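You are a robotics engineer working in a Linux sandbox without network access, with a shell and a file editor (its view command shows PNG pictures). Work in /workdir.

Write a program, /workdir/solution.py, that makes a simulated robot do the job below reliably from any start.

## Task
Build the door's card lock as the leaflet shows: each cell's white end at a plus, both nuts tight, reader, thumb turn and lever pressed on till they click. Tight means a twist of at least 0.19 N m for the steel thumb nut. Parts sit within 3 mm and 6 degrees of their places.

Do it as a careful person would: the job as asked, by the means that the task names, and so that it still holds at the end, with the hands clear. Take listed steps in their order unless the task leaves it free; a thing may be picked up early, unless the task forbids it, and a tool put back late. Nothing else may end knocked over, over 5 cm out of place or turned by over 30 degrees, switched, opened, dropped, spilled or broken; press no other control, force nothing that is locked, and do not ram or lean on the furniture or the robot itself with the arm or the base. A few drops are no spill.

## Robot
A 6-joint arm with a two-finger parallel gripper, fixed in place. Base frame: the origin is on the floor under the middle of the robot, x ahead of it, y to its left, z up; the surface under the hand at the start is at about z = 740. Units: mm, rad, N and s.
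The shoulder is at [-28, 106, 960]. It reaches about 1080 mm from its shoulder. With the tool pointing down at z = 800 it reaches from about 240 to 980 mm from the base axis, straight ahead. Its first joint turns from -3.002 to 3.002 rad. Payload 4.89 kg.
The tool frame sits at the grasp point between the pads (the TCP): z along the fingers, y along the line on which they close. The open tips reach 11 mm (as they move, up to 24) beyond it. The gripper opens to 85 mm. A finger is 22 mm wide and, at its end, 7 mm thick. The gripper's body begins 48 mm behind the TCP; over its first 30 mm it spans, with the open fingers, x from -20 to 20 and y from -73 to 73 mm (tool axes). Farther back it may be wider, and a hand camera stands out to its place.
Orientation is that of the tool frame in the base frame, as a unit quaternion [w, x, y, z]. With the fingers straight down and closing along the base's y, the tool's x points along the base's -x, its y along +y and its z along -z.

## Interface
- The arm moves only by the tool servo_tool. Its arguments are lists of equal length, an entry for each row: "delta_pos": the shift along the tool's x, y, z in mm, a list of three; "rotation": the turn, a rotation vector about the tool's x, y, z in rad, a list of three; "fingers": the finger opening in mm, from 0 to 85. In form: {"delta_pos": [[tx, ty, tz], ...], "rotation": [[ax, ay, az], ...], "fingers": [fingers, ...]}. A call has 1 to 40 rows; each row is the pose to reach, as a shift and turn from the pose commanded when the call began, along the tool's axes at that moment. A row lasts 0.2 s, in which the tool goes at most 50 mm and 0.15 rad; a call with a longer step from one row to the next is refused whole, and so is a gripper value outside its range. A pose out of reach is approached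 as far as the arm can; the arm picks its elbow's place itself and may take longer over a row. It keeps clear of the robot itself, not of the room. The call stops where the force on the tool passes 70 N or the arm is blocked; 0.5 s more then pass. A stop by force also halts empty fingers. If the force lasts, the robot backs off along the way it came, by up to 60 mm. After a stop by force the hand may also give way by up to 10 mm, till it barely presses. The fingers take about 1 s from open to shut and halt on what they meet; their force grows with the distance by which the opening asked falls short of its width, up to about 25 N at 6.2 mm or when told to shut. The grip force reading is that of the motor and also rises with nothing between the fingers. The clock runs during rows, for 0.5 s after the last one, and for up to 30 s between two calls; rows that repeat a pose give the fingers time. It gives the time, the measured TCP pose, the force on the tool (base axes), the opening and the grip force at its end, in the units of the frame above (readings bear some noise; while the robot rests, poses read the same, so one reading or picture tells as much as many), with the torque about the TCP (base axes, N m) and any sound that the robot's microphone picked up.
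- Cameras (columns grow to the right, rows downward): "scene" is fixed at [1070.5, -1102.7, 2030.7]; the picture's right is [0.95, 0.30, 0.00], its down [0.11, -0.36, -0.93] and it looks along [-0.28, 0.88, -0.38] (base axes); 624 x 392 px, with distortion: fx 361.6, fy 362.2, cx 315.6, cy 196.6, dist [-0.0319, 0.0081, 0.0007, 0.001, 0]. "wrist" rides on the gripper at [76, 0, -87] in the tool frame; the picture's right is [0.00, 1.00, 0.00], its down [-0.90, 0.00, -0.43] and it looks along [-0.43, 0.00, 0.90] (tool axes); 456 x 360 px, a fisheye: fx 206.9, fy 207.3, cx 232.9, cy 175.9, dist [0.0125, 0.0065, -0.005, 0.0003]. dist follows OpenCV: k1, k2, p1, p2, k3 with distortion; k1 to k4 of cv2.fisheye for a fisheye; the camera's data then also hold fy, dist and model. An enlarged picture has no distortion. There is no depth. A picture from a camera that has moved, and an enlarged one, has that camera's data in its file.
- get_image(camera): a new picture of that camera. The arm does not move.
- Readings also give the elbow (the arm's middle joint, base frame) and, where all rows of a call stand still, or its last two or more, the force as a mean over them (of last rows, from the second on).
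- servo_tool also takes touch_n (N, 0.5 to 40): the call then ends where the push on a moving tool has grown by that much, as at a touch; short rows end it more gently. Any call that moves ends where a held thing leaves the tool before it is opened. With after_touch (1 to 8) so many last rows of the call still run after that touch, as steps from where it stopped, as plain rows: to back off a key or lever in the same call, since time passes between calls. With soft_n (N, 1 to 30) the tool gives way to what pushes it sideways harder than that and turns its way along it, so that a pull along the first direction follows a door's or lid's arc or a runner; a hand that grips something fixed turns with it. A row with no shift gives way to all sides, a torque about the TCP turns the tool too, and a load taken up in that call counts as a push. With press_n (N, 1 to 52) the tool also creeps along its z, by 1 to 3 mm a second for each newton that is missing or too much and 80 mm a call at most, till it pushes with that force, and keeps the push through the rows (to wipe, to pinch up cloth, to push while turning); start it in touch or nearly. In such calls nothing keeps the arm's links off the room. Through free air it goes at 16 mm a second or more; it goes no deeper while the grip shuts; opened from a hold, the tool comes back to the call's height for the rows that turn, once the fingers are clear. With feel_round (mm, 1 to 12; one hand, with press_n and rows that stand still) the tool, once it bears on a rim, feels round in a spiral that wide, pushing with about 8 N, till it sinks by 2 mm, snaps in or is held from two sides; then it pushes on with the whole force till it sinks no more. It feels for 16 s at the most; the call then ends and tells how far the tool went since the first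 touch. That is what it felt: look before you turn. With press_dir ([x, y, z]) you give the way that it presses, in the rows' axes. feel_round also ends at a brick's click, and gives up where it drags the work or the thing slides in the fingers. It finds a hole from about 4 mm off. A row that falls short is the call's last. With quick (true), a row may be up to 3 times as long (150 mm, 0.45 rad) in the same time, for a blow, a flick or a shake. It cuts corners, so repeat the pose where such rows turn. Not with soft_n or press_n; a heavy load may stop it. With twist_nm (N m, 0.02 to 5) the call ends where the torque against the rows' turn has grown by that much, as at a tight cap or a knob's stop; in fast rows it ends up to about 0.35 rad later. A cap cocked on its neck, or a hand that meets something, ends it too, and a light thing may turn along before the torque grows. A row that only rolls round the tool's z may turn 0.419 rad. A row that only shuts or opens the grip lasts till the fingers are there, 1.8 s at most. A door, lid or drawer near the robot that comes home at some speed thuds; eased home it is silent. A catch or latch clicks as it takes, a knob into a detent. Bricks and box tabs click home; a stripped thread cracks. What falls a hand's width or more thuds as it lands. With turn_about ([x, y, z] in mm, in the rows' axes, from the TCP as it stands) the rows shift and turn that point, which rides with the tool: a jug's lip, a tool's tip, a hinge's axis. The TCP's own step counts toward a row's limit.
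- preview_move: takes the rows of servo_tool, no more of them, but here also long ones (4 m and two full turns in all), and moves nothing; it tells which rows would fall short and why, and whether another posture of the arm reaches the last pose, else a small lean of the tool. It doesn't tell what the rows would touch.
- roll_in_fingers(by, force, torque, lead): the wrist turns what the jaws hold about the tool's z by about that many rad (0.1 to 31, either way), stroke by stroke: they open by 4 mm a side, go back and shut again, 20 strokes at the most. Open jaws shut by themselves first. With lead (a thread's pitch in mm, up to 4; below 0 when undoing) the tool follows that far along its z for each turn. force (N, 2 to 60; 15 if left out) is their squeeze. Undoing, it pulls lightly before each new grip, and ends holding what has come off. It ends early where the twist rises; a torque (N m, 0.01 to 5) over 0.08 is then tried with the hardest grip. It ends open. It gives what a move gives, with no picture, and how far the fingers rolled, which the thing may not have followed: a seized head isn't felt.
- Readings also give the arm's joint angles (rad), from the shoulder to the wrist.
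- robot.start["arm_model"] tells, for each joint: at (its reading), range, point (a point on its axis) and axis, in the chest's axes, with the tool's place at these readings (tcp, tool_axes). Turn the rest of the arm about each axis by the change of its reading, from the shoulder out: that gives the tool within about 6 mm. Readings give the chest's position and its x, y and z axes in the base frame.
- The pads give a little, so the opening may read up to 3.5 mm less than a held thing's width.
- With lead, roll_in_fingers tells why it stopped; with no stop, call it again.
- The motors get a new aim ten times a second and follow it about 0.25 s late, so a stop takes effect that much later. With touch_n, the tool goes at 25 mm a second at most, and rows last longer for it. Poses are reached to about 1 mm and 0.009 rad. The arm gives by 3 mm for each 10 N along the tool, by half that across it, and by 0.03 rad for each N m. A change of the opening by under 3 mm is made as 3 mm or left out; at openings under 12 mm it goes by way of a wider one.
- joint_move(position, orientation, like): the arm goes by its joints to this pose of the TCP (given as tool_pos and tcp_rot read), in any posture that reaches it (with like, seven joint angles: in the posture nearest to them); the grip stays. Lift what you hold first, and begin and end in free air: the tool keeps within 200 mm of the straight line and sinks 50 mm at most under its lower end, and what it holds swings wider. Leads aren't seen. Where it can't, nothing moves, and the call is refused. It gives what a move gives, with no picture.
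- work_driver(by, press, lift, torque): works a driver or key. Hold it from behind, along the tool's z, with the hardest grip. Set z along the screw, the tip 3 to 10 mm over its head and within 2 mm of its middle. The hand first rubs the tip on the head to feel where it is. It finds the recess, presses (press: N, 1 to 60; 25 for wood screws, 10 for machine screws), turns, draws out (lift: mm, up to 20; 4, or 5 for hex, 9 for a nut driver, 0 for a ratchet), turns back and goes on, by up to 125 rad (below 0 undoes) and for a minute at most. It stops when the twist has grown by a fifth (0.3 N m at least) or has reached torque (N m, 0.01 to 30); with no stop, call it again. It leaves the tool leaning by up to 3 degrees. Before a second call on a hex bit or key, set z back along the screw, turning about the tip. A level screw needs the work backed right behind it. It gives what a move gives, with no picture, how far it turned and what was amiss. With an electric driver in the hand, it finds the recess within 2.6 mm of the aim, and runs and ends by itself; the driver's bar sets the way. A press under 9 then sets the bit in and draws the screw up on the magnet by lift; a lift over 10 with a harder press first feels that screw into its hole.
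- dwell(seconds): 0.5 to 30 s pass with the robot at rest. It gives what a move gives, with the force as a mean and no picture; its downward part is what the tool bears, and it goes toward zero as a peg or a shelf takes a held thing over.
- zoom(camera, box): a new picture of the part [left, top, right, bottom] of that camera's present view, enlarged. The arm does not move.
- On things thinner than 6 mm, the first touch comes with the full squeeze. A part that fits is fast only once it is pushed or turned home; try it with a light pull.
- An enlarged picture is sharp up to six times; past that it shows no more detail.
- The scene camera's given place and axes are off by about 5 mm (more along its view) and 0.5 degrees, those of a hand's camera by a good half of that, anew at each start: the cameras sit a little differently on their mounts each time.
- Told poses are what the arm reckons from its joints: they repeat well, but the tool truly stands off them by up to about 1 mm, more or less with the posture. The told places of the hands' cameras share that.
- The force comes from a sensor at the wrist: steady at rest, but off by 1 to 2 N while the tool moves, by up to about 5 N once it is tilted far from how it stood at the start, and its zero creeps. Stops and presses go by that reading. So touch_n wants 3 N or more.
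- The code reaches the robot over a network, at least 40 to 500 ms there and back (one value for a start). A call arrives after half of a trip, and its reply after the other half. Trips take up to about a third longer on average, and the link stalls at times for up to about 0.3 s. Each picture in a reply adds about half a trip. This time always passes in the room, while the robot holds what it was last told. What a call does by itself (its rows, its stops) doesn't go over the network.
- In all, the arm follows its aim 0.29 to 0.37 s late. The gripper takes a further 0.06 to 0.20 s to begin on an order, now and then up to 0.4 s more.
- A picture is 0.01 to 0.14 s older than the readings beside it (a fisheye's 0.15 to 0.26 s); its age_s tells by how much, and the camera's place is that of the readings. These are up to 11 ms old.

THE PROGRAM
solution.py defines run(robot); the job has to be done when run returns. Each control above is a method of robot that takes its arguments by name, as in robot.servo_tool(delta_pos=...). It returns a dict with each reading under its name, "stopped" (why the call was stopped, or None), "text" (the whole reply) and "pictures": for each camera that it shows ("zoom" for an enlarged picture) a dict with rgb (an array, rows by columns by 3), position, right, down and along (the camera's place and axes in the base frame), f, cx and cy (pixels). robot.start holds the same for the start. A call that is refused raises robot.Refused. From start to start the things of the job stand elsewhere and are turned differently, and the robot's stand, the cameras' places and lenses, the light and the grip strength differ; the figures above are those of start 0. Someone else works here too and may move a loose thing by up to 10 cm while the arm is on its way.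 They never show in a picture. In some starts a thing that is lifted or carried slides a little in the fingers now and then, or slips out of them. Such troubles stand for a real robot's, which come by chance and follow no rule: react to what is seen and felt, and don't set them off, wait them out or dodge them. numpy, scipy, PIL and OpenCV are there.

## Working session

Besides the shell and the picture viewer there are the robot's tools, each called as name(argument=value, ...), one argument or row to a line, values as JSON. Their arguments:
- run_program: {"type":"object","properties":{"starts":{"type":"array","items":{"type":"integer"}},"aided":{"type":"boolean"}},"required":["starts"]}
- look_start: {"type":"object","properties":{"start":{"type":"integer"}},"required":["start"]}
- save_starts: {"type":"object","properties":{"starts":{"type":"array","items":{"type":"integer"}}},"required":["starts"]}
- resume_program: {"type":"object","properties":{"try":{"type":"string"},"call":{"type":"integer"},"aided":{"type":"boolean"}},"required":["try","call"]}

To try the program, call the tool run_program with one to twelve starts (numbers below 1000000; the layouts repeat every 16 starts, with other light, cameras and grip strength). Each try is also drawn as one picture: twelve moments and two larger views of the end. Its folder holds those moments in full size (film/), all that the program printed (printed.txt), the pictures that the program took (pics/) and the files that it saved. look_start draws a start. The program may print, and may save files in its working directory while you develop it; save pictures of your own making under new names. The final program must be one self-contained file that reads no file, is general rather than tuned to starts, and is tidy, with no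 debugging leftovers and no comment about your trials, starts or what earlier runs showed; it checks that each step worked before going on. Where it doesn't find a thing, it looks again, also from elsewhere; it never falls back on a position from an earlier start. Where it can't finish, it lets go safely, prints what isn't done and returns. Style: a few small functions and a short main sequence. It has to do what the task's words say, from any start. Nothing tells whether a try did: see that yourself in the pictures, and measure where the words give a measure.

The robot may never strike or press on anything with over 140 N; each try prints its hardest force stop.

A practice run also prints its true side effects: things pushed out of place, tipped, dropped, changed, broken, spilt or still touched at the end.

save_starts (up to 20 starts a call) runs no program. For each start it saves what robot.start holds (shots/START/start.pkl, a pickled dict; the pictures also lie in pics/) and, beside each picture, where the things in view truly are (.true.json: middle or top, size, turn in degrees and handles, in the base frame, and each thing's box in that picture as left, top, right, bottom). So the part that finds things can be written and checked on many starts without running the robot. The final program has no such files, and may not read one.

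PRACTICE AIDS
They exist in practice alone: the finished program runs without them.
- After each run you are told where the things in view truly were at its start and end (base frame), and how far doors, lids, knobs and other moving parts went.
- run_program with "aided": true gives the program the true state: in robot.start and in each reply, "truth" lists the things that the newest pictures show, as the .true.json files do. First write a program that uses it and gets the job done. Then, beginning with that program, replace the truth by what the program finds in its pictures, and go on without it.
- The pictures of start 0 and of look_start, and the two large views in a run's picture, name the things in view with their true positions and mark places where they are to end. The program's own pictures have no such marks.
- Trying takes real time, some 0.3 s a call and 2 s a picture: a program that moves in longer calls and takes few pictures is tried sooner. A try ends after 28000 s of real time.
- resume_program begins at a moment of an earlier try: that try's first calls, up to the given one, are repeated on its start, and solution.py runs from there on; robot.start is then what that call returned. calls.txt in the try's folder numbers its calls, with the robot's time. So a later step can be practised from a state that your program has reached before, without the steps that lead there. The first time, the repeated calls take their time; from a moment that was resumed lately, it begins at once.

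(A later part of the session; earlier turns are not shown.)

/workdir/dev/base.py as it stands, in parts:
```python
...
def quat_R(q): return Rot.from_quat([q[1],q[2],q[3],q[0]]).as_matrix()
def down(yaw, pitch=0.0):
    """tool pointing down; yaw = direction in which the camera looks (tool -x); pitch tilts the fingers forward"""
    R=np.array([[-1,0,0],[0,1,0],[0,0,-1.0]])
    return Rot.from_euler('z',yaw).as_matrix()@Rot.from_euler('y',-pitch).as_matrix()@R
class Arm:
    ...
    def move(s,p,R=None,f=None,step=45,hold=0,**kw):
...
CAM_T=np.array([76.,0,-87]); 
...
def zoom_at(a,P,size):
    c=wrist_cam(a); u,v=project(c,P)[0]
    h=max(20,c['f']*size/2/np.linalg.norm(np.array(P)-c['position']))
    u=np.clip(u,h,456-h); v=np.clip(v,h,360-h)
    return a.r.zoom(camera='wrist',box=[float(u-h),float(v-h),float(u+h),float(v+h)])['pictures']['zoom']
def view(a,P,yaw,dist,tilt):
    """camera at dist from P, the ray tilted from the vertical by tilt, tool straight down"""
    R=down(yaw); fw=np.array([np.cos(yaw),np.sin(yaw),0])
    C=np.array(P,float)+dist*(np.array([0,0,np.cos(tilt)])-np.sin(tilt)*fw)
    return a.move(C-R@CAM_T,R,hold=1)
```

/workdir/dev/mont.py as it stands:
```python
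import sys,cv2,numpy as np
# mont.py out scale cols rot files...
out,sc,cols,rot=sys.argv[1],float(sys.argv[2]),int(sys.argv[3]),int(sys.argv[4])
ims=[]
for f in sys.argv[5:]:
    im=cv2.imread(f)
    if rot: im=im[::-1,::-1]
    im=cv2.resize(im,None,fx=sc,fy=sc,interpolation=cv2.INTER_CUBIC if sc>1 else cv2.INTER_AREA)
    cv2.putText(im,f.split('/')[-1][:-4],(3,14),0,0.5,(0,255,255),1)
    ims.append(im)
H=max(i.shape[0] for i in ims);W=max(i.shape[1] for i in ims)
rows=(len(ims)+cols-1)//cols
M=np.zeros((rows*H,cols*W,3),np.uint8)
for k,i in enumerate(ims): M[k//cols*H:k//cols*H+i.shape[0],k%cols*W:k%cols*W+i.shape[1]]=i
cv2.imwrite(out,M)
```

View /workdir/pics/m.png

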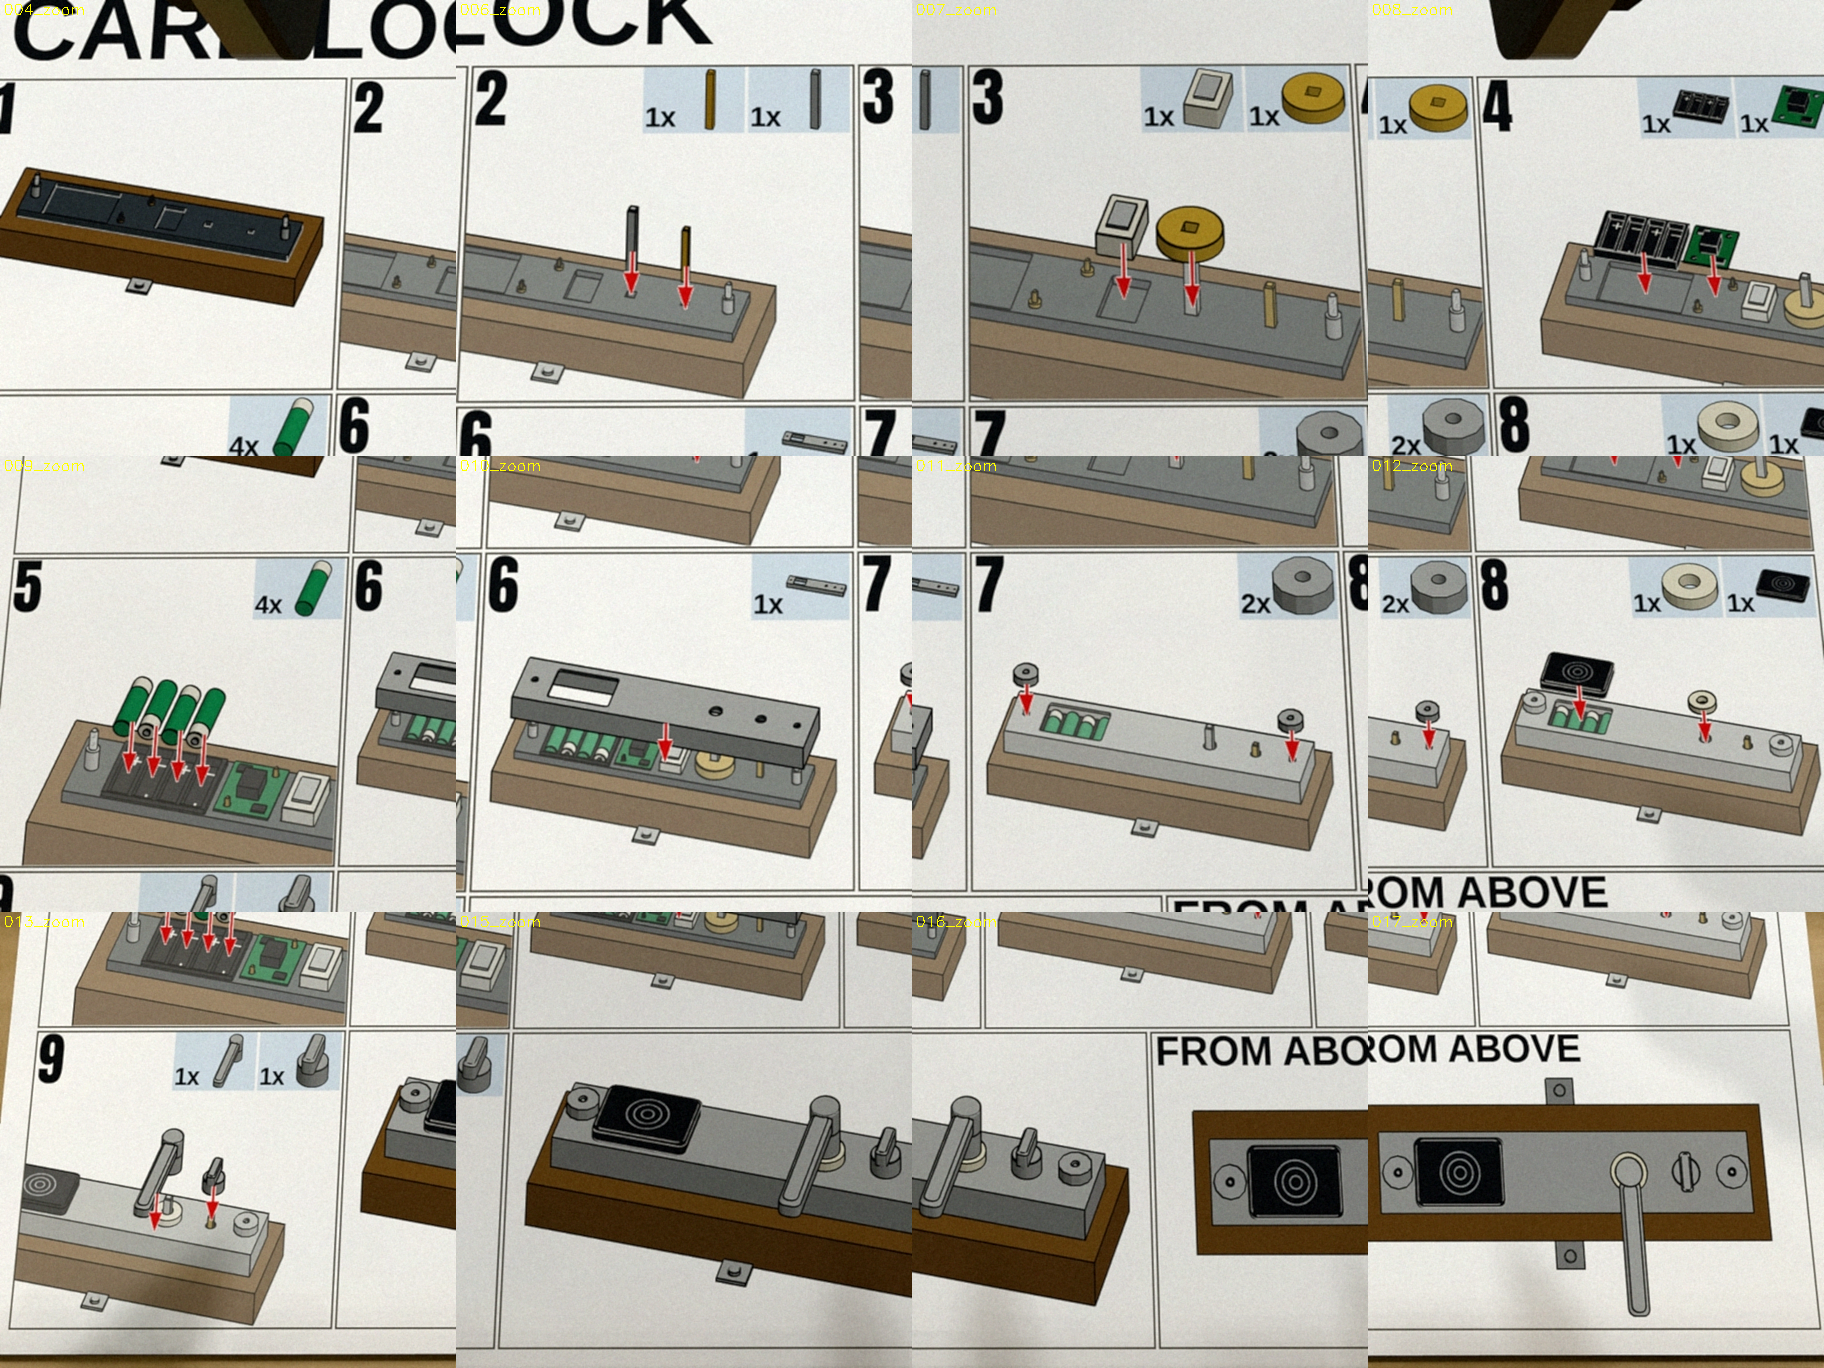

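```bash
cd /workdir; cat dev/base.py > solution.py; cat >> solution.py <<'E'
def run(robot):
    a=Arm(robot)
    items=[('holder',[503,151,745],100),('pcb',[508,255,746],80),('bush',[584,145,744],50),('nut',[600,-125,747],50),('turn',[611,-253,754],60),('motor',[533,-283,750],65),('cass',[530,-405,746],60),('reader',[448,-413,747],105),('cell',[651,199,747],70),('lever',[657,-432,780],170),('spindles',[697,-357,783],110),('rack',[735,185,745],160)]
    for n,P,s in items:
        top=P[2]
        view(a,[P[0],P[1],P[2]],0.0,200 if P[2]<760 else 230,0.0)
        zoom_at(a,P,s)
        R=down(0.0,0.35); C=np.array(P)+np.array([-170,0,170 if P[2]<760 else 190])
        a.move(C-R@CAM_T,R,hold=1)
        zoom_at(a,P,s)
        print(n,a.p, [ (t['name'],t['centre'],t['size'],t['yaw']) for t in a.last['truth'] if t['name'][:4] not in('gree','stee','card','thum','nylo','lock','cell','circ','clut','spri','long','shor','leve') and 'button' not in t['name']])
    for y in (-220,-160,-100,-40,20,60):
        P=[740,y,780]
        view(a,P,0.0,200,0.0); zoom_at(a,P,100)
        R=down(0.0,0.35); C=np.array(P)+np.array([-170,0,170])
        a.move(C-R@CAM_T,R,hold=1)
        zoom_at(a,P,100)
E
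```

```text
(no output)
```

run_program(
  starts=[7],
  aided=true,
)

```text
start 7: the program ran to its end; ended at 112 s after 72 calls; force stops 0; side effects: none; picture: runs/006_start7/film.png
truly, at the start (base frame, mm): long spindle middle [694.0, -336.0, 783.0], turned -81.0 degrees; short spindle middle [701.0, -379.0, 777.0], turned -81.0 degrees; spring cassette middle [530.0, -405.0, 746.0], turned 114.0 degrees; clutch motor middle [533.0, -283.0, 750.0], turned 72.0 degrees; circuit board middle [508.0, 255.0, 746.0], turned -172.0 degrees; cell holder middle [503.0, 151.0, 745.0], turned 75.0 degrees; green cell middle [651.0, 199.0, 747.0], turned -55.0 degrees; green cell middle [809.0, 199.0, 747.0], turned 26.0 degrees; green cell middle [714.0, 93.0, 747.0], turned -180.0 degrees; green cell middle [793.0, 77.0, 747.0], turned 131.0 degrees; lock cover middle [495.0, -71.0, 754.0], turned -88.0 degrees; nylon bush middle [584.0, 145.0, 744.0], turned -75.0 degrees; steel thumb nut middle [628.0, 72.0, 747.0], turned 137.0 degrees; steel thumb nut middle [600.0, -125.0, 747.0], turned -66.0 degrees; card reader middle [448.0, -413.0, 747.0], turned -87.0 degrees; thumb turn middle [611.0, -253.0, 754.0], turned 83.0 degrees
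truly, at the end (base frame, mm): long spindle middle [694.0, -336.0, 783.0], turned -81.0 degrees; short spindle middle [701.0, -379.0, 777.0], turned -81.0 degrees; spring cassette middle [530.0, -405.0, 746.0], turned 114.0 degrees; clutch motor middle [533.0, -283.0, 750.0], turned 72.0 degrees; circuit board middle [508.0, 255.0, 746.0], turned -172.0 degrees; cell holder middle [503.0, 151.0, 745.0], turned 75.0 degrees; green cell middle [651.0, 199.0, 747.0], turned -55.0 degrees; green cell middle [809.0, 199.0, 747.0], turned 26.0 degrees; green cell middle [714.0, 93.0, 747.0], turned -180.0 degrees; green cell middle [793.0, 77.0, 747.0], turned 131.0 degrees; lock cover middle [495.0, -71.0, 754.0], turned -88.0 degrees; nylon bush middle [584.0, 145.0, 744.0], turned -75.0 degrees; steel thumb nut middle [628.0, 72.0, 747.0], turned 137.0 degrees; steel thumb nut middle [600.0, -125.0, 747.0], turned -66.0 degrees; card reader middle [448.0, -413.0, 747.0], turned -87.0 degrees; thumb turn middle [611.0, -253.0, 754.0], turned 83.0 degrees
holder [434.3 151.5 859.5] []
pcb [439.4 254.5 860.8] []
bush [515.  145.7 858.9] []
nut [ 531.1 -124.2  860.6] []
turn [ 542.2 -252.2  868.5] []
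motor [ 463.7 -283.8  864.5] []
cass [ 461.4 -405.1  860.7] []
reader [ 379.1 -413.7  861.6] []
cell [581.9 198.2 861.7] []
lever [ 588.5 -431.1  914.6] []
spindles [ 628.2 -356.   917.7] []
rack [665.9 183.9 859.7] []
```

```bash
cd /workdir; f=(runs/006_start7/pics/*zoom.png); python3 dev/mont.py pics/m1.png 1 4 1 ${f[@]:0:12};python3 dev/mont.py pics/m2.png 1 4 1 ${f[@]:12:12};python3 dev/mont.py pics/m3.png 1 4 1 ${f[@]:24:12}
```

```text
(no output)
```

View /workdir/pics/m1.png

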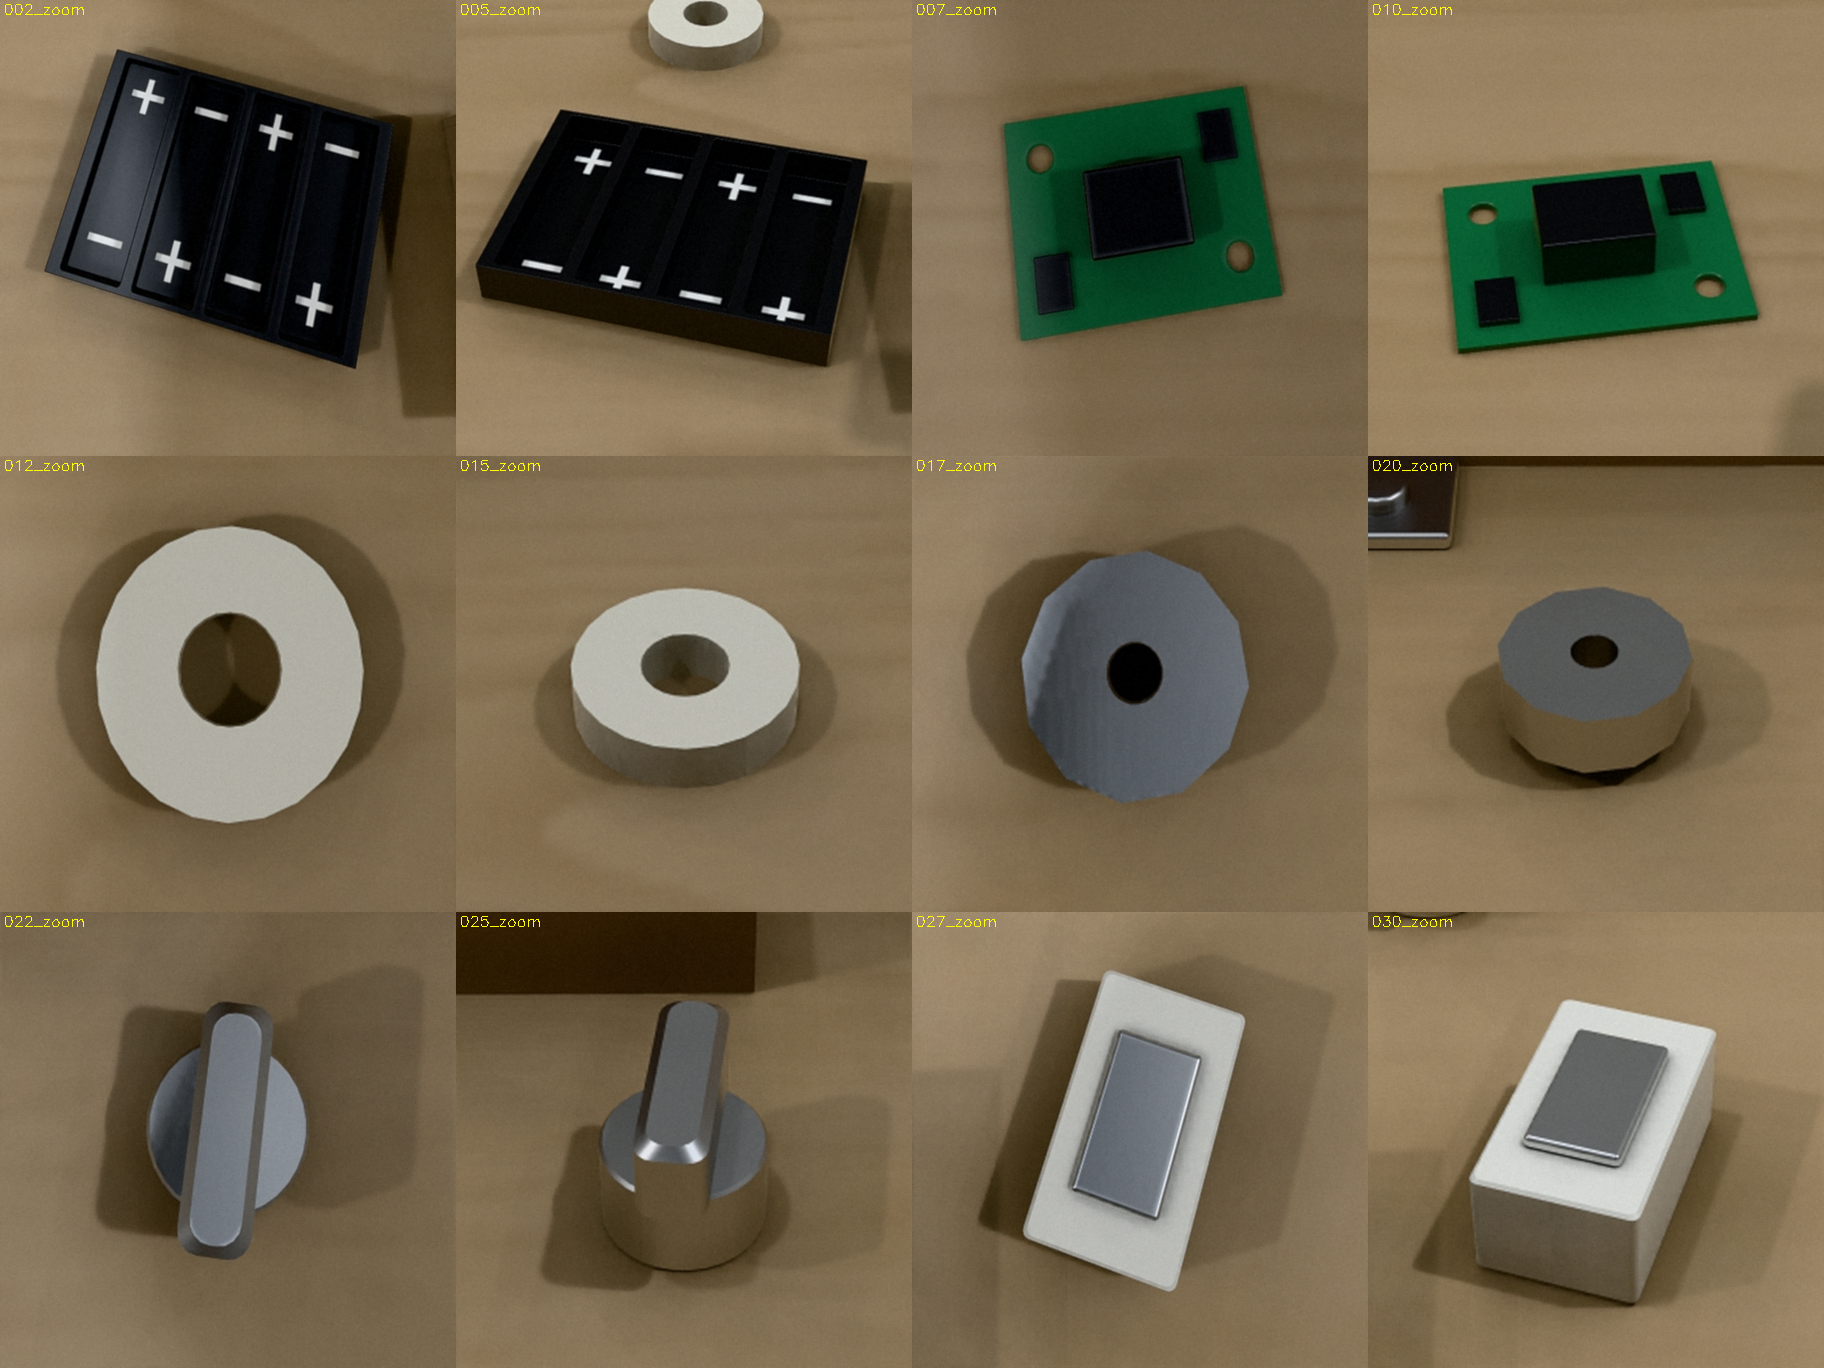

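View /workdir/pics/m2.png

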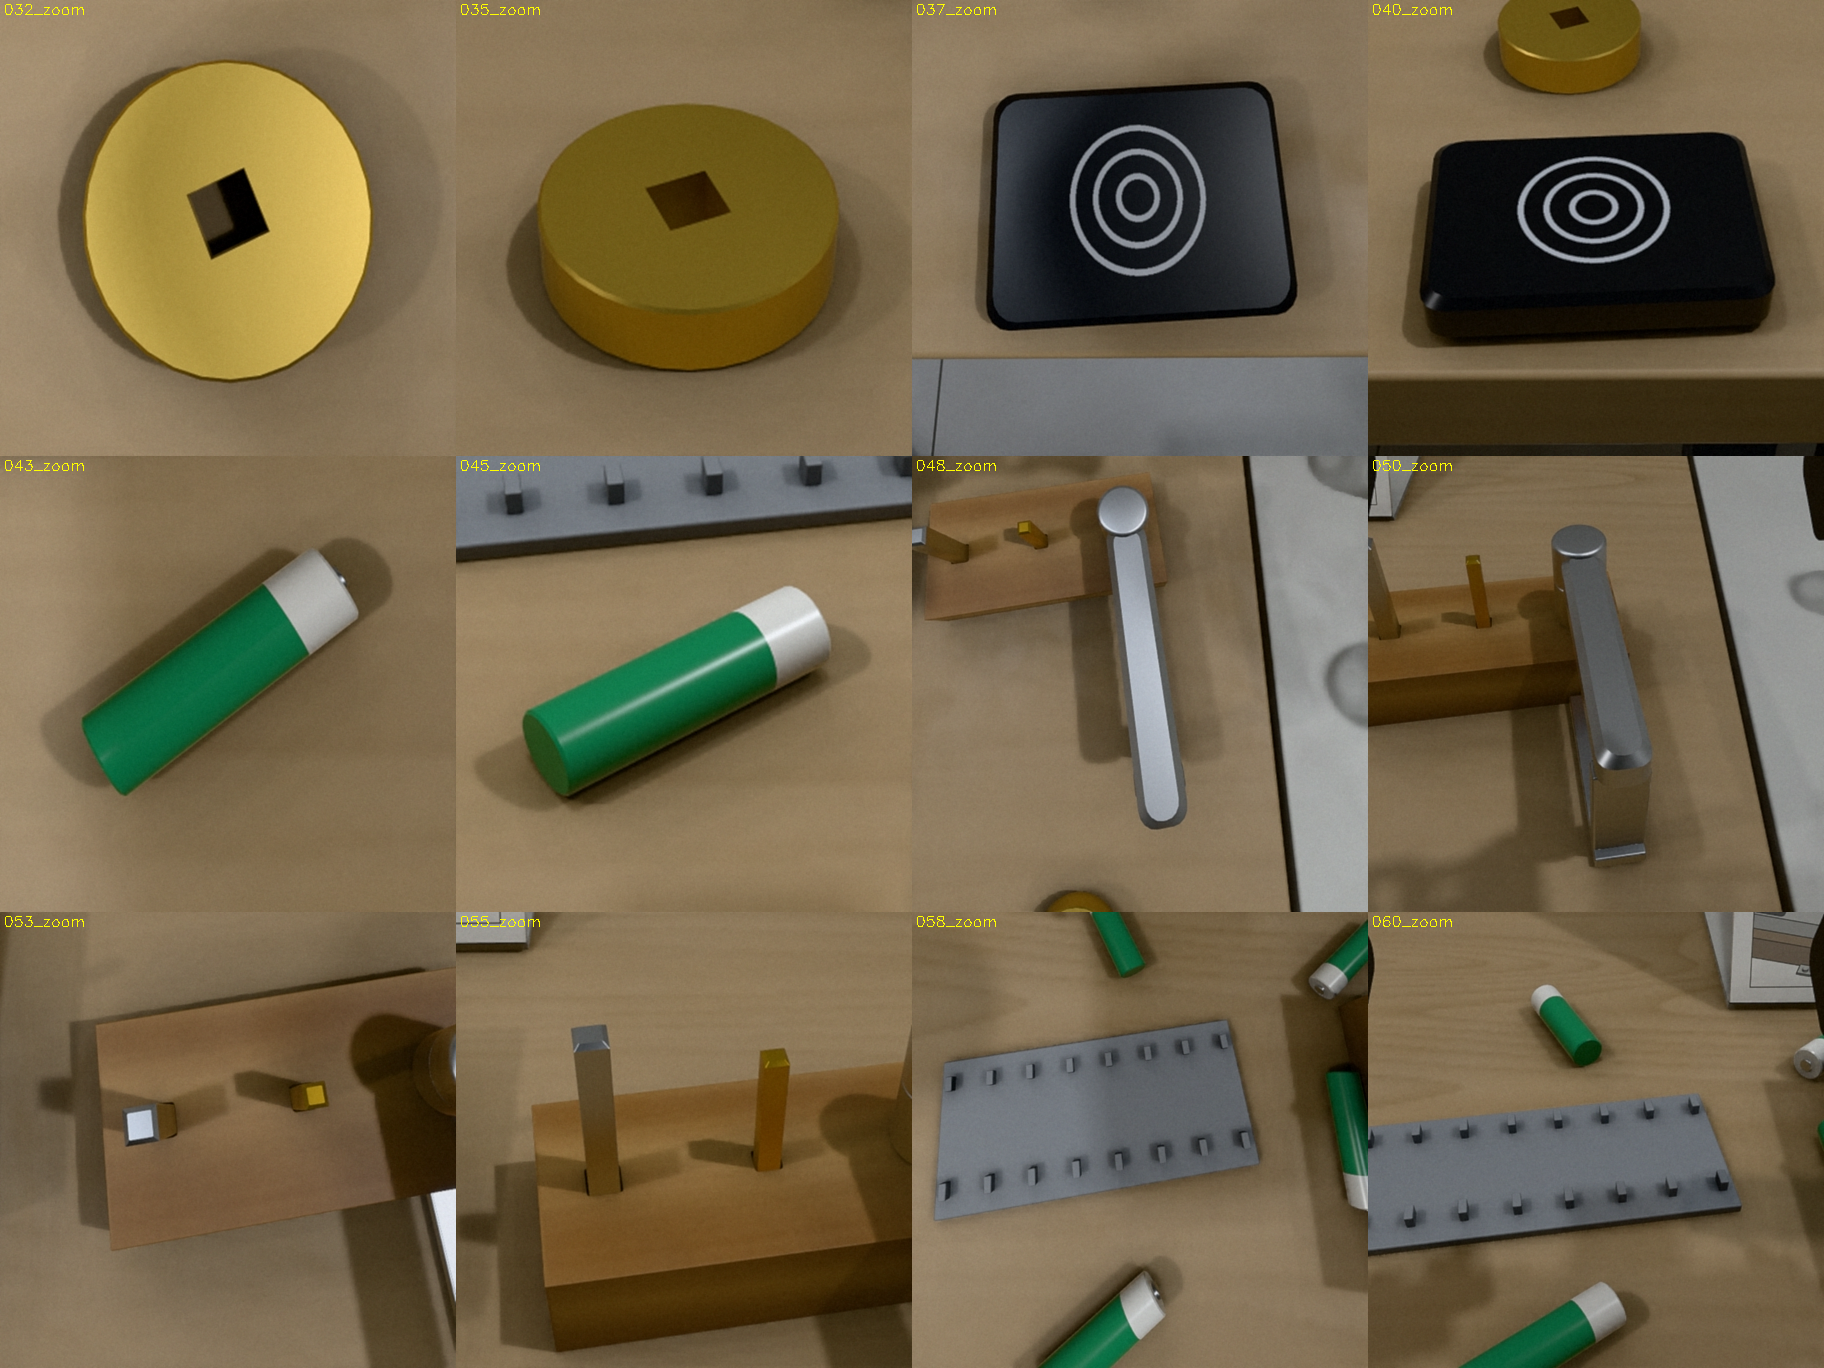

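View /workdir/pics/m3.png

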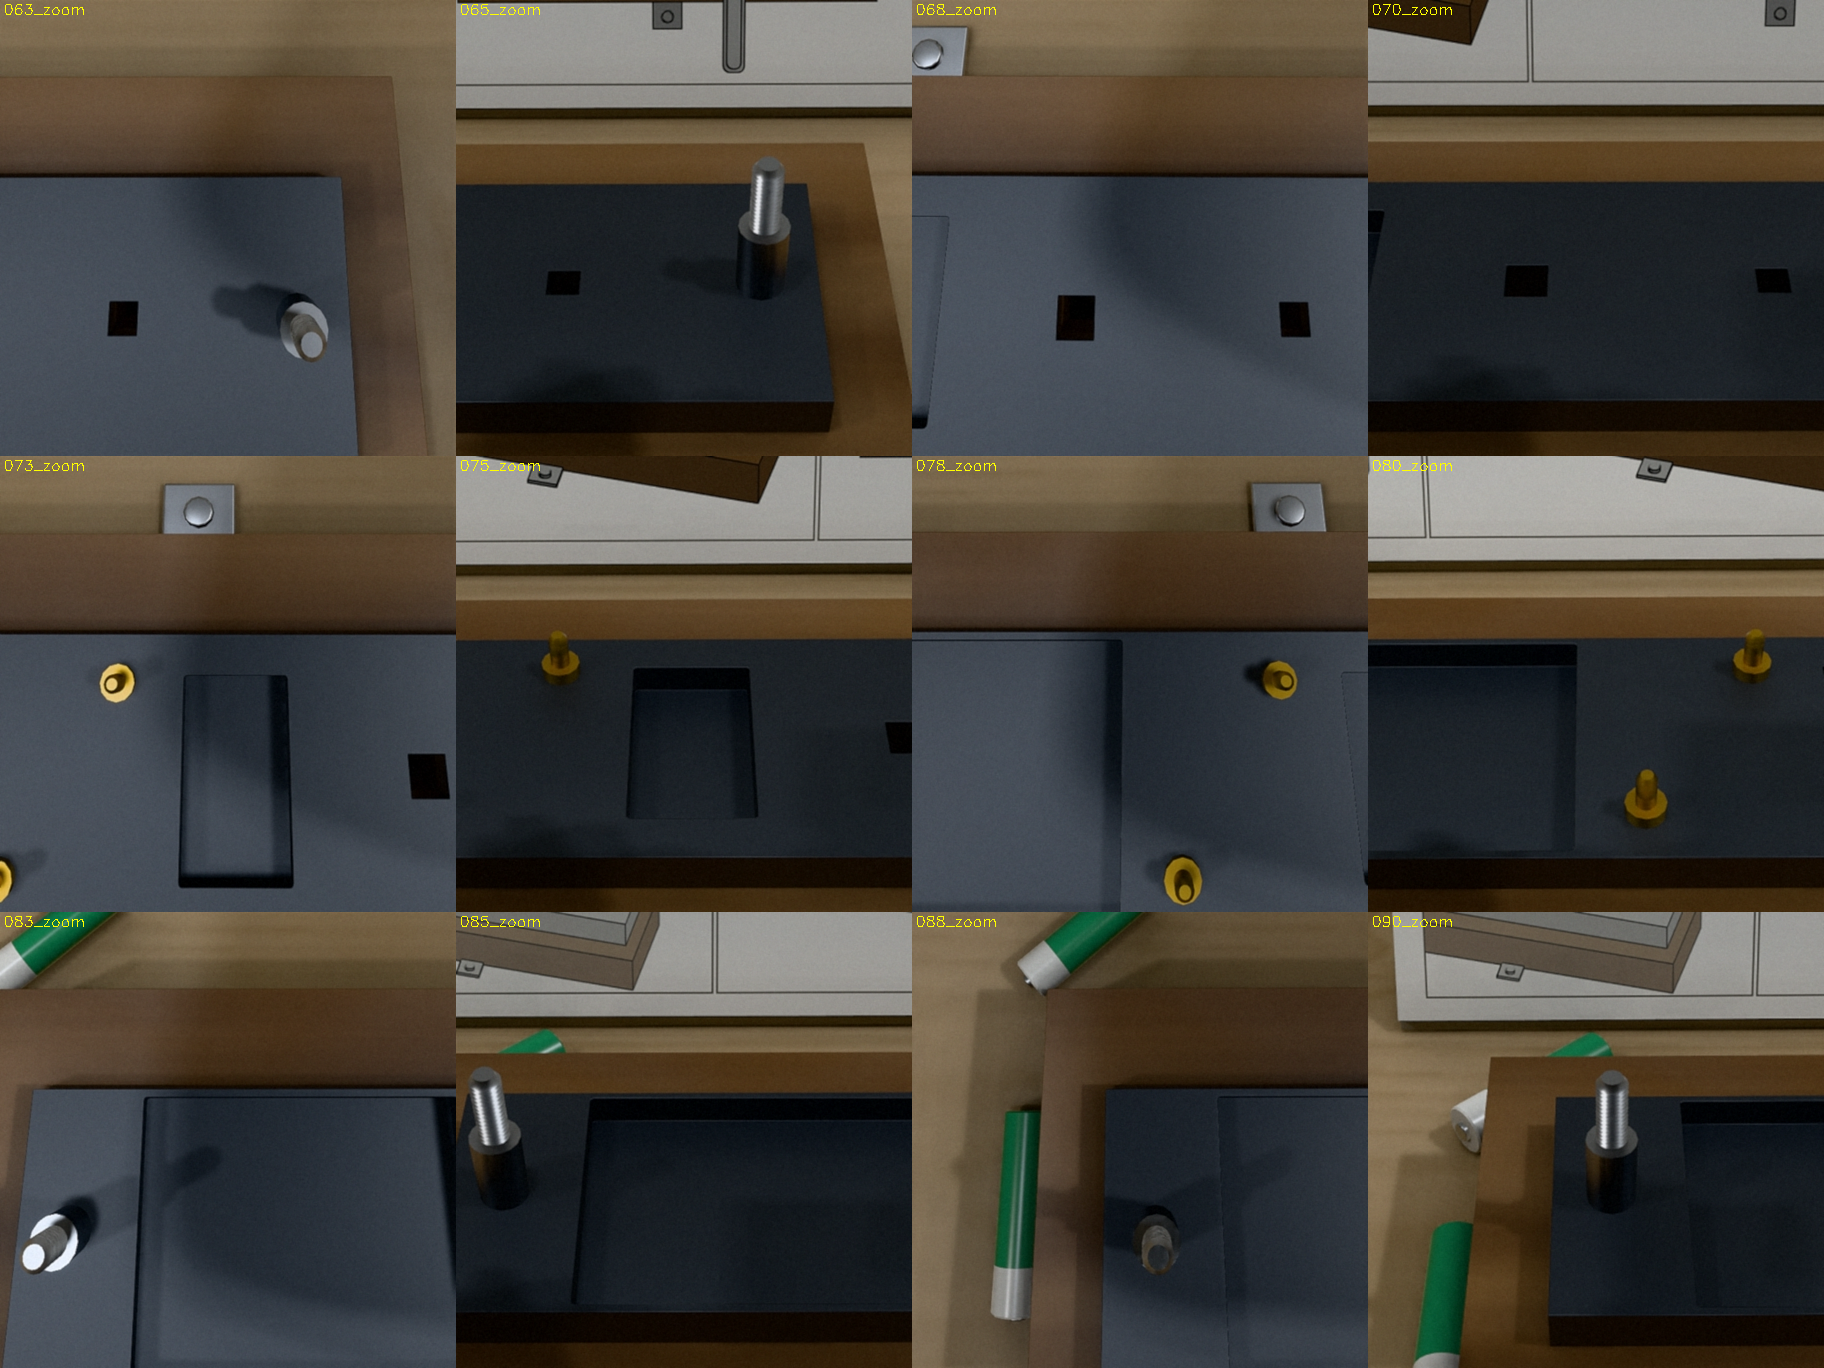

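```bash
cd /workdir
python3 - <<'E'
import pickle,numpy as np,sys
sys.path.insert(0,'dev')
from base import *
np.set_printoptions(precision=4,suppress=True,linewidth=200)
for s in range(16):
    d=pickle.load(open(f'shots/{s}/start.pkl','rb'))
    c=d['pictures']['wrist']; R=np.array(d['arm_model']['tool_axes']).T
    R2=quat_R(d['tcp_rot'])
    print(s,(R2.T@(c['position']-d['tool_pos'])).round(1),R.T@c['right'],R.T@c['along'],c['f'],c['fy'],c['cx'],c['cy'],c['dist'],c['rgb'].shape)
E
cat dev/base.py > solution.py; cat >> solution.py <<'E'
def run(robot):
    np.set_printoptions(precision=4,suppress=True,linewidth=200)
    a=Arm(robot)
    R=down(0.0)
    for f in (85,75,66,56,42,32,24,14,8,0):
        a.move([590,-30,790],R,f=f,hold=6)
        robot.zoom(camera='wrist',box=[128,130,338,340])
        w=a.last['grip_width']
        a.move([590,-30,770],R,hold=1); p0=a.p
        r=a.move([590,-30,745],R,step=1.5,touch_n=4)
        r2=robot.dwell(seconds=0.5); a.last=r2
        print(f,w,p0,r['tool_pos'],r['force'],r2['tool_pos'],r2['force'],r2['grip_force'])
    print(r['text']); print(r2['text'])
    a.move([590,-30,800],R,f=85,hold=2)
    # small steps
    for d in ([0,0,0],[0,0,0],[0.3,0,0],[0.3,0,0],[0.3,0,0],[0.3,0,0],[-0.3,0,0],[-0.3,0,0],[-0.3,0,0],[0,0.3,0],[0,0.3,0],[0,0.3,0],[0,-0.3,0],[0,-0.3,0],[0,-0.3,0],[0,0,0.3],[0,0,0.3],[0,0,-0.3],[0,0,-0.3],[0,0,-10],[0,0,0],[0,0,10],[0,0,0]):
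        r=robot.servo_tool(delta_pos=[d,d],rotation=[[0,0,0]]*2,fingers=[85]*2); a.last=r
        print(d,r['tool_pos'],r['tcp_rot'],r['force'],r['clock'])
    print(r['text'])
E
```

```text
0 [ 76.2  -1.8 -86. ] [ 0.0011  1.     -0.0001] [-0.4296  0.0005  0.903 ] 206.9 207.3 232.9 175.9 [ 0.0125  0.0065 -0.005   0.0003] (360, 456, 3)
1 [ 79.7   0.5 -85.6] [-0.0006  1.     -0.0013] [-0.4298  0.0009  0.9029] 206.9 207.3 232.9 175.9 [ 0.0125  0.0065 -0.005   0.0003] (360, 456, 3)
2 [ 74.8   0.3 -86. ] [-0.0004  1.     -0.0006] [-0.4304  0.0003  0.9026] 206.9 207.3 232.9 175.9 [ 0.0125  0.0065 -0.005   0.0003] (360, 456, 3)
3 [ 77.1  -2.3 -85.4] [0.0001 1.     0.0011] [-0.4311 -0.001   0.9023] 206.9 207.3 232.9 175.9 [ 0.0125  0.0065 -0.005   0.0003] (360, 456, 3)
4 [ 78.   -0.3 -86.1] [-0.0012  1.      0.0012] [-0.4303 -0.0016  0.9027] 206.9 207.3 232.9 175.9 [ 0.0125  0.0065 -0.005   0.0003] (360, 456, 3)
5 [ 77.9   1.1 -86.3] [0.0007 1.     0.0003] [-0.4308  0.      0.9025] 206.9 207.3 232.9 175.9 [ 0.0125  0.0065 -0.005   0.0003] (360, 456, 3)
6 [ 75.1  -0.5 -86.2] [-0.0013  1.     -0.0017] [-0.4307  0.0009  0.9025] 206.9 207.3 232.9 175.9 [ 0.0125  0.0065 -0.005   0.0003] (360, 456, 3)
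7 [ 77.4  -1.2 -86.3] [0.0015 1.     0.0005] [-0.43    0.0002  0.9028] 206.9 207.3 232.9 175.9 [ 0.0125  0.0065 -0.005   0.0003] (360, 456, 3)
8 [ 78.1   0.  -86.2] [-0.001   1.     -0.0002] [-0.4308 -0.0003  0.9024] 206.9 207.3 232.9 175.9 [ 0.0125  0.0065 -0.005   0.0003] (360, 456, 3)
9 [ 77.    1.9 -86. ] [-0.0002  1.     -0.0013] [-0.4304  0.0011  0.9026] 206.9 207.3 232.9 175.9 [ 0.0125  0.0065 -0.005   0.0003] (360, 456, 3)
10 [ 74.3  -0.7 -86.4] [-0.0008  1.      0.0003] [-0.4305 -0.0007  0.9026] 206.9 207.3 232.9 175.9 [ 0.0125  0.0065 -0.005   0.0003] (360, 456, 3)
11 [ 76.8   1.6 -86.2] [0.0006 1.     0.001 ] [-0.4295 -0.0006  0.903 ] 206.9 207.3 232.9 175.9 [ 0.0125  0.0065 -0.005   0.0003] (360, 456, 3)
12 [ 76.8  -1.2 -86.2] [-0.0003  1.      0.0002] [-0.4301 -0.0003  0.9028] 206.9 207.3 232.9 175.9 [ 0.0125  0.0065 -0.005   0.0003] (360, 456, 3)
13 [ 76.1  -1.9 -86. ] [ 0.0003  1.     -0.0007] [-0.4306  0.0008  0.9026] 206.9 207.3 232.9 175.9 [ 0.0125  0.0065 -0.005   0.0003] (360, 456, 3)
14 [ 74.9  -0.2 -86.4] [0.0012 1.     0.0001] [-0.4299  0.0004  0.903 ] 206.9 207.3 232.9 175.9 [ 0.0125  0.0065 -0.005   0.0003] (360, 456, 3)
15 [ 74.1  -0.8 -86. ] [0.0014 1.     0.0001] [-0.4297  0.0005  0.903 ] 206.9 207.3 232.9 175.9 [ 0.0125  0.0065 -0.005   0.0003] (360, 456, 3)
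```

run_program(
  starts=[7],
)

```text
start 7: the program ran to its end; ended at 128 s after 74 calls; force stops 0; side effects: none; picture: runs/007_start7/film.png
truly, at the start (base frame, mm): long spindle middle [694.0, -336.0, 783.0], turned -81.0 degrees; short spindle middle [701.0, -379.0, 777.0], turned -81.0 degrees; spring cassette middle [530.0, -405.0, 746.0], turned 114.0 degrees; clutch motor middle [533.0, -283.0, 750.0], turned 72.0 degrees; circuit board middle [508.0, 255.0, 746.0], turned -172.0 degrees; cell holder middle [503.0, 151.0, 745.0], turned 75.0 degrees; green cell middle [651.0, 199.0, 747.0], turned -55.0 degrees; green cell middle [809.0, 199.0, 747.0], turned 26.0 degrees; green cell middle [714.0, 93.0, 747.0], turned -180.0 degrees; green cell middle [793.0, 77.0, 747.0], turned 131.0 degrees; lock cover middle [495.0, -71.0, 754.0], turned -88.0 degrees; nylon bush middle [584.0, 145.0, 744.0], turned -75.0 degrees; steel thumb nut middle [628.0, 72.0, 747.0], turned 137.0 degrees; steel thumb nut middle [600.0, -125.0, 747.0], turned -66.0 degrees; card reader middle [448.0, -413.0, 747.0], turned -87.0 degrees; thumb turn middle [611.0, -253.0, 754.0], turned 83.0 degrees
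truly, at the end (base frame, mm): long spindle middle [694.0, -336.0, 783.0], turned -81.0 degrees; short spindle middle [701.0, -379.0, 777.0], turned -81.0 degrees; spring cassette middle [530.0, -405.0, 746.0], turned 114.0 degrees; clutch motor middle [533.0, -283.0, 750.0], turned 72.0 degrees; circuit board middle [508.0, 255.0, 746.0], turned -172.0 degrees; cell holder middle [503.0, 151.0, 745.0], turned 75.0 degrees; green cell middle [651.0, 199.0, 747.0], turned -55.0 degrees; lock cover middle [495.0, -71.0, 754.0], turned -88.0 degrees; nylon bush middle [584.0, 145.0, 744.0], turned -75.0 degrees; steel thumb nut middle [628.0, 72.0, 747.0], turned 137.0 degrees; steel thumb nut middle [600.0, -125.0, 747.0], turned -66.0 degrees; card reader middle [448.0, -413.0, 747.0], turned -87.0 degrees; thumb turn middle [611.0, -253.0, 754.0], turned 83.0 degrees; lever handle middle [657.0, -432.0, 791.0], turned -81.0 degrees; cell rest middle [724.0, 205.0, 744.0], turned -82.0 degrees; leaflet middle [924.0, -90.0, 873.0], turned -90.0 degrees
3.0, -55.1, 1335.1]
chest position: [-0.1, -0.1, 960.0]
chest axes: [[1.0, 0.0, 0.0], [0.0, 1.0, 0.0], [0.0, 0.0, 1.0]]
[0, 0, 0] [589.5, -30.2, 800.0] [0.004, 0.0, 1.0, -0.001] [-0.3, 0.3, -0.3] 94.2
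[0, 0, 0] [589.5, -30.2, 800.0] [0.004, 0.0, 1.0, -0.001] [-0.3, 0.6, -0.2] 95.7
[0.3, 0, 0] [589.5, -30.2, 800.0] [0.004, 0.0, 1.0, -0.001] [-0.2, 0.1, -0.2] 97.2
[0.3, 0, 0] [589.5, -30.2, 800.0] [0.004, 0.0, 1.0, -0.001] [-0.2, 0.2, -0.5] 98.7
[0.3, 0, 0] [589.5, -30.2, 800.0] [0.004, 0.0, 1.0, -0.001] [0.0, 0.3, 0.0] 100.2
[0.3, 0, 0] [588.6, -29.4, 800.1] [0.004, 0.0, 1.0, -0.001] [-0.1, -0.2, -0.4] 101.7
[-0.3, 0, 0] [588.6, -29.4, 800.1] [0.004, 0.0, 1.0, -0.001] [-0.3, -0.1, -0.3] 103.2
[-0.3, 0, 0] [589.4, -30.4, 800.0] [0.004, 0.0, 1.0, -0.001] [-0.4, 0.0, -0.1] 104.7
[-0.3, 0, 0] [589.4, -30.4, 800.0] [0.004, 0.0, 1.0, -0.001] [-0.2, -0.1, -0.3] 106.2
[0, 0.3, 0] [589.4, -30.4, 800.0] [0.004, 0.0, 1.0, -0.001] [-0.2, 0.0, -0.1] 107.7
[0, 0.3, 0] [589.4, -30.4, 800.0] [0.004, 0.0, 1.0, -0.001] [-0.3, -0.2, -0.4] 109.2
[0, 0.3, 0] [589.4, -29.2, 799.7] [0.004, 0.0, 1.0, -0.001] [-0.5, -0.1, -0.1] 110.7
[0, -0.3, 0] [589.4, -29.1, 799.7] [0.004, 0.0, 1.0, -0.001] [-0.5, -0.3, -0.1] 112.2
[0, -0.3, 0] [589.4, -29.1, 799.7] [0.004, 0.0, 1.0, -0.001] [-0.4, -0.1, -0.4] 113.7
[0, -0.3, 0] [589.3, -30.1, 799.9] [0.004, 0.0, 1.0, -0.001] [-0.1, -0.2, -0.5] 115.2
[0, 0, 0.3] [589.3, -30.1, 800.0] [0.004, 0.0, 1.0, -0.001] [0.0, 0.2, -0.5] 116.7
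[0, 0, 0.3] [589.2, -30.2, 799.0] [0.004, 0.0, 1.0, -0.001] [-0.1, 0.0, 0.0] 118.2
[0, 0, -0.3] [589.2, -30.2, 799.0] [0.004, 0.0, 1.0, -0.001] [-0.3, 0.3, 0.2] 119.7
[0, 0, -0.3] [589.5, -30.1, 800.1] [0.004, 0.0, 1.0, -0.001] [-0.3, 0.2, -0.1] 121.2
[0, 0, -10] [589.2, -30.1, 810.1] [0.004, 0.0, 1.0, -0.001] [0.0, 0.2, -0.6] 122.8
[0, 0, 0] [589.2, -30.1, 810.0] [0.004, 0.0, 1.0, -0.001] [-0.1, 0.4, -0.4] 124.3
[0, 0, 10] [589.2, -30.0, 799.8] [0.004, 0.0, 1.0, -0.001] [-0.1, 0.0, 0.1] 125.8
[0, 0, 0] [589.3, -30.1, 799.9] [0.004, 0.0, 1.0, -0.001] [0.0, -0.1, 0.4] 127.3
clock: 127.3
tool_pos: [589.3, -30.1, 799.9]
tcp_rot: [0.004, 0.0, 1.0, -0.001]
force: [0.0, -0.1, 0.4]
mean force: [-0.06, -0.05, 0.28]
ft_torque: [0.01, -0.01, 0.01]
grip_width: 85.3
grip_force: 0.0
joint angles: [-0.312, 0.41, 0.0, 2.066, 2.484, 1.571, -0.314]
elbow: [223.2, -45.0, 1349.9]
joints allow a turn about the tool's z of: [3.316, -2.618]
chest position: [-0.1, -0.1, 960.0]
chest axes: [[1.0, 0.0, 0.0], [0.0, 1.0, 0.0], [0.0, 0.0, 1.0]]
```

```bash
cd /workdir; head -40 runs/007_start7/printed.txt; python3 dev/mont.py pics/m1.png 0.75 5 1 runs/007_start7/pics/*zoom.png;  python3 -c "
import cv2,numpy as np
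m=cv2.imread('pics/m1.png'); cv2.imwrite('pics/m1.png',(255*(m/255.)**0.6).astype(np.uint8))"
```

```text
85 85.3 [589.9 -29.8 769.8] [590.3, -29.9, 751.1] [-0.3, 0.1, 0.6] [590.3, -29.8, 751.1] [-0.1, 0.2, 0.8] 0.4
75 75.1 [590.  -29.3 769.4] [590.5, -29.3, 754.9] [0.0, 0.5, 0.9] [590.5, -29.3, 754.9] [0.0, 0.7, 0.5] 0.1
66 66.3 [590.1 -30.2 770.5] [590.5, -29.9, 757.7] [-0.6, 0.8, 1.5] [590.5, -30.0, 757.7] [-0.9, 0.6, 0.9] 0.2
56 56.4 [590.5 -29.7 770.1] [590.6, -30.1, 759.9] [-0.6, 0.3, 0.9] [590.6, -30.1, 760.0] [-1.1, 0.4, 1.0] 0.1
42 42.5 [589.7 -30.  769.7] [589.8, -29.9, 762.4] [-0.1, 0.3, 0.8] [589.8, -29.9, 762.4] [-0.6, 0.3, 0.4] 0.0
32 32.3 [590.7 -30.1 769.4] [590.0, -30.3, 763.6] [0.0, -0.1, 0.3] [590.0, -30.3, 763.7] [-0.1, -0.3, 0.4] 0.0
24 24.5 [589.9 -29.3 770.1] [589.9, -29.2, 764.4] [-0.3, 0.5, 0.4] [590.0, -29.1, 764.4] [-0.7, 0.6, 0.3] 0.1
14 14.3 [590.  -30.3 770.4] [590.0, -30.3, 764.6] [-0.4, 0.4, -0.1] [590.1, -30.2, 764.6] [-0.3, 0.1, 0.1] 0.1
8 8.8 [590.4 -30.3 770.5] [590.4, -30.7, 764.5] [0.1, 0.4, 0.5] [590.4, -30.6, 764.5] [0.0, 0.6, 0.6] 0.1
0 0.0 [589.7 -30.5 770. ] [590.4, -29.8, 764.3] [-0.4, 0.2, 0.3] [590.4, -29.7, 764.3] [-0.1, 0.3, 0.3] 24.4
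clock: 89.5
tool_pos: [590.4, -29.8, 764.3]
tcp_rot: [-0.003, 0.0, 1.0, 0.001]
force: [-0.4, 0.2, 0.3]
ft_torque: [-0.05, -0.08, 0.0]
grip_width: 0.0
grip_force: 23.9
joint angles: [-0.311, 0.492, 0.0, 2.068, 2.553, 1.573, -0.311]
elbow: [253.0, -55.1, 1335.1]
joints allow a turn about the tool's z of: [3.316, -2.618]
chest position: [-0.1, -0.1, 960.0]
chest axes: [[1.0, 0.0, 0.0], [0.0, 1.0, 0.0], [0.0, 0.0, 1.0]]
stopped in row 7: the force on the tool changed by as much as was asked; the commanded pose now lies on the row's line, as far along as the tool got
clock: 90.9
tool_pos: [590.4, -29.7, 764.3]
tcp_rot: [-0.003, 0.0, 1.0, 0.001]
force: [-0.1, 0.3, 0.3]
mean force: [-0.21, 0.01, 0.24]
ft_torque: [-0.05, -0.03, 0.01]
grip_width: 0.0
grip_force: 24.4
joint angles: [-0.311, 0.492, 0.0, 2.068, 2.553, 1.573, -0.311]
elbow: [253.0, -55.1, 1335.1]
chest position: [-0.1, -0.1, 960.0]
chest axes: [[1.0, 0.0, 0.0], [0.0, 1.0, 0.0], [0.0, 0.0, 1.0]]
[0, 0, 0] [589.5, -30.2, 800.0] [0.004, 0.0, 1.0, -0.001] [-0.3, 0.3, -0.3] 94.2
[0, 0, 0] [589.5, -30.2, 800.0] [0.004, 0.0, 1.0, -0.001] [-0.3, 0.6, -0.2] 95.7
[0.3, 0, 0] [589.5, -30.2, 800.0] [0.004, 0.0, 1.0, -0.001] [-0.2, 0.1, -0.2] 97.2
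[0.3, 0, 0] [589.5, -30.2, 800.0] [0.004, 0.0, 1.0, -0.001] [-0.2, 0.2, -0.5] 98.7
[0.3, 0, 0] [589.5, -30.2, 800.0] [0.004, 0.0, 1.0, -0.001] [0.0, 0.3, 0.0] 100.2
```

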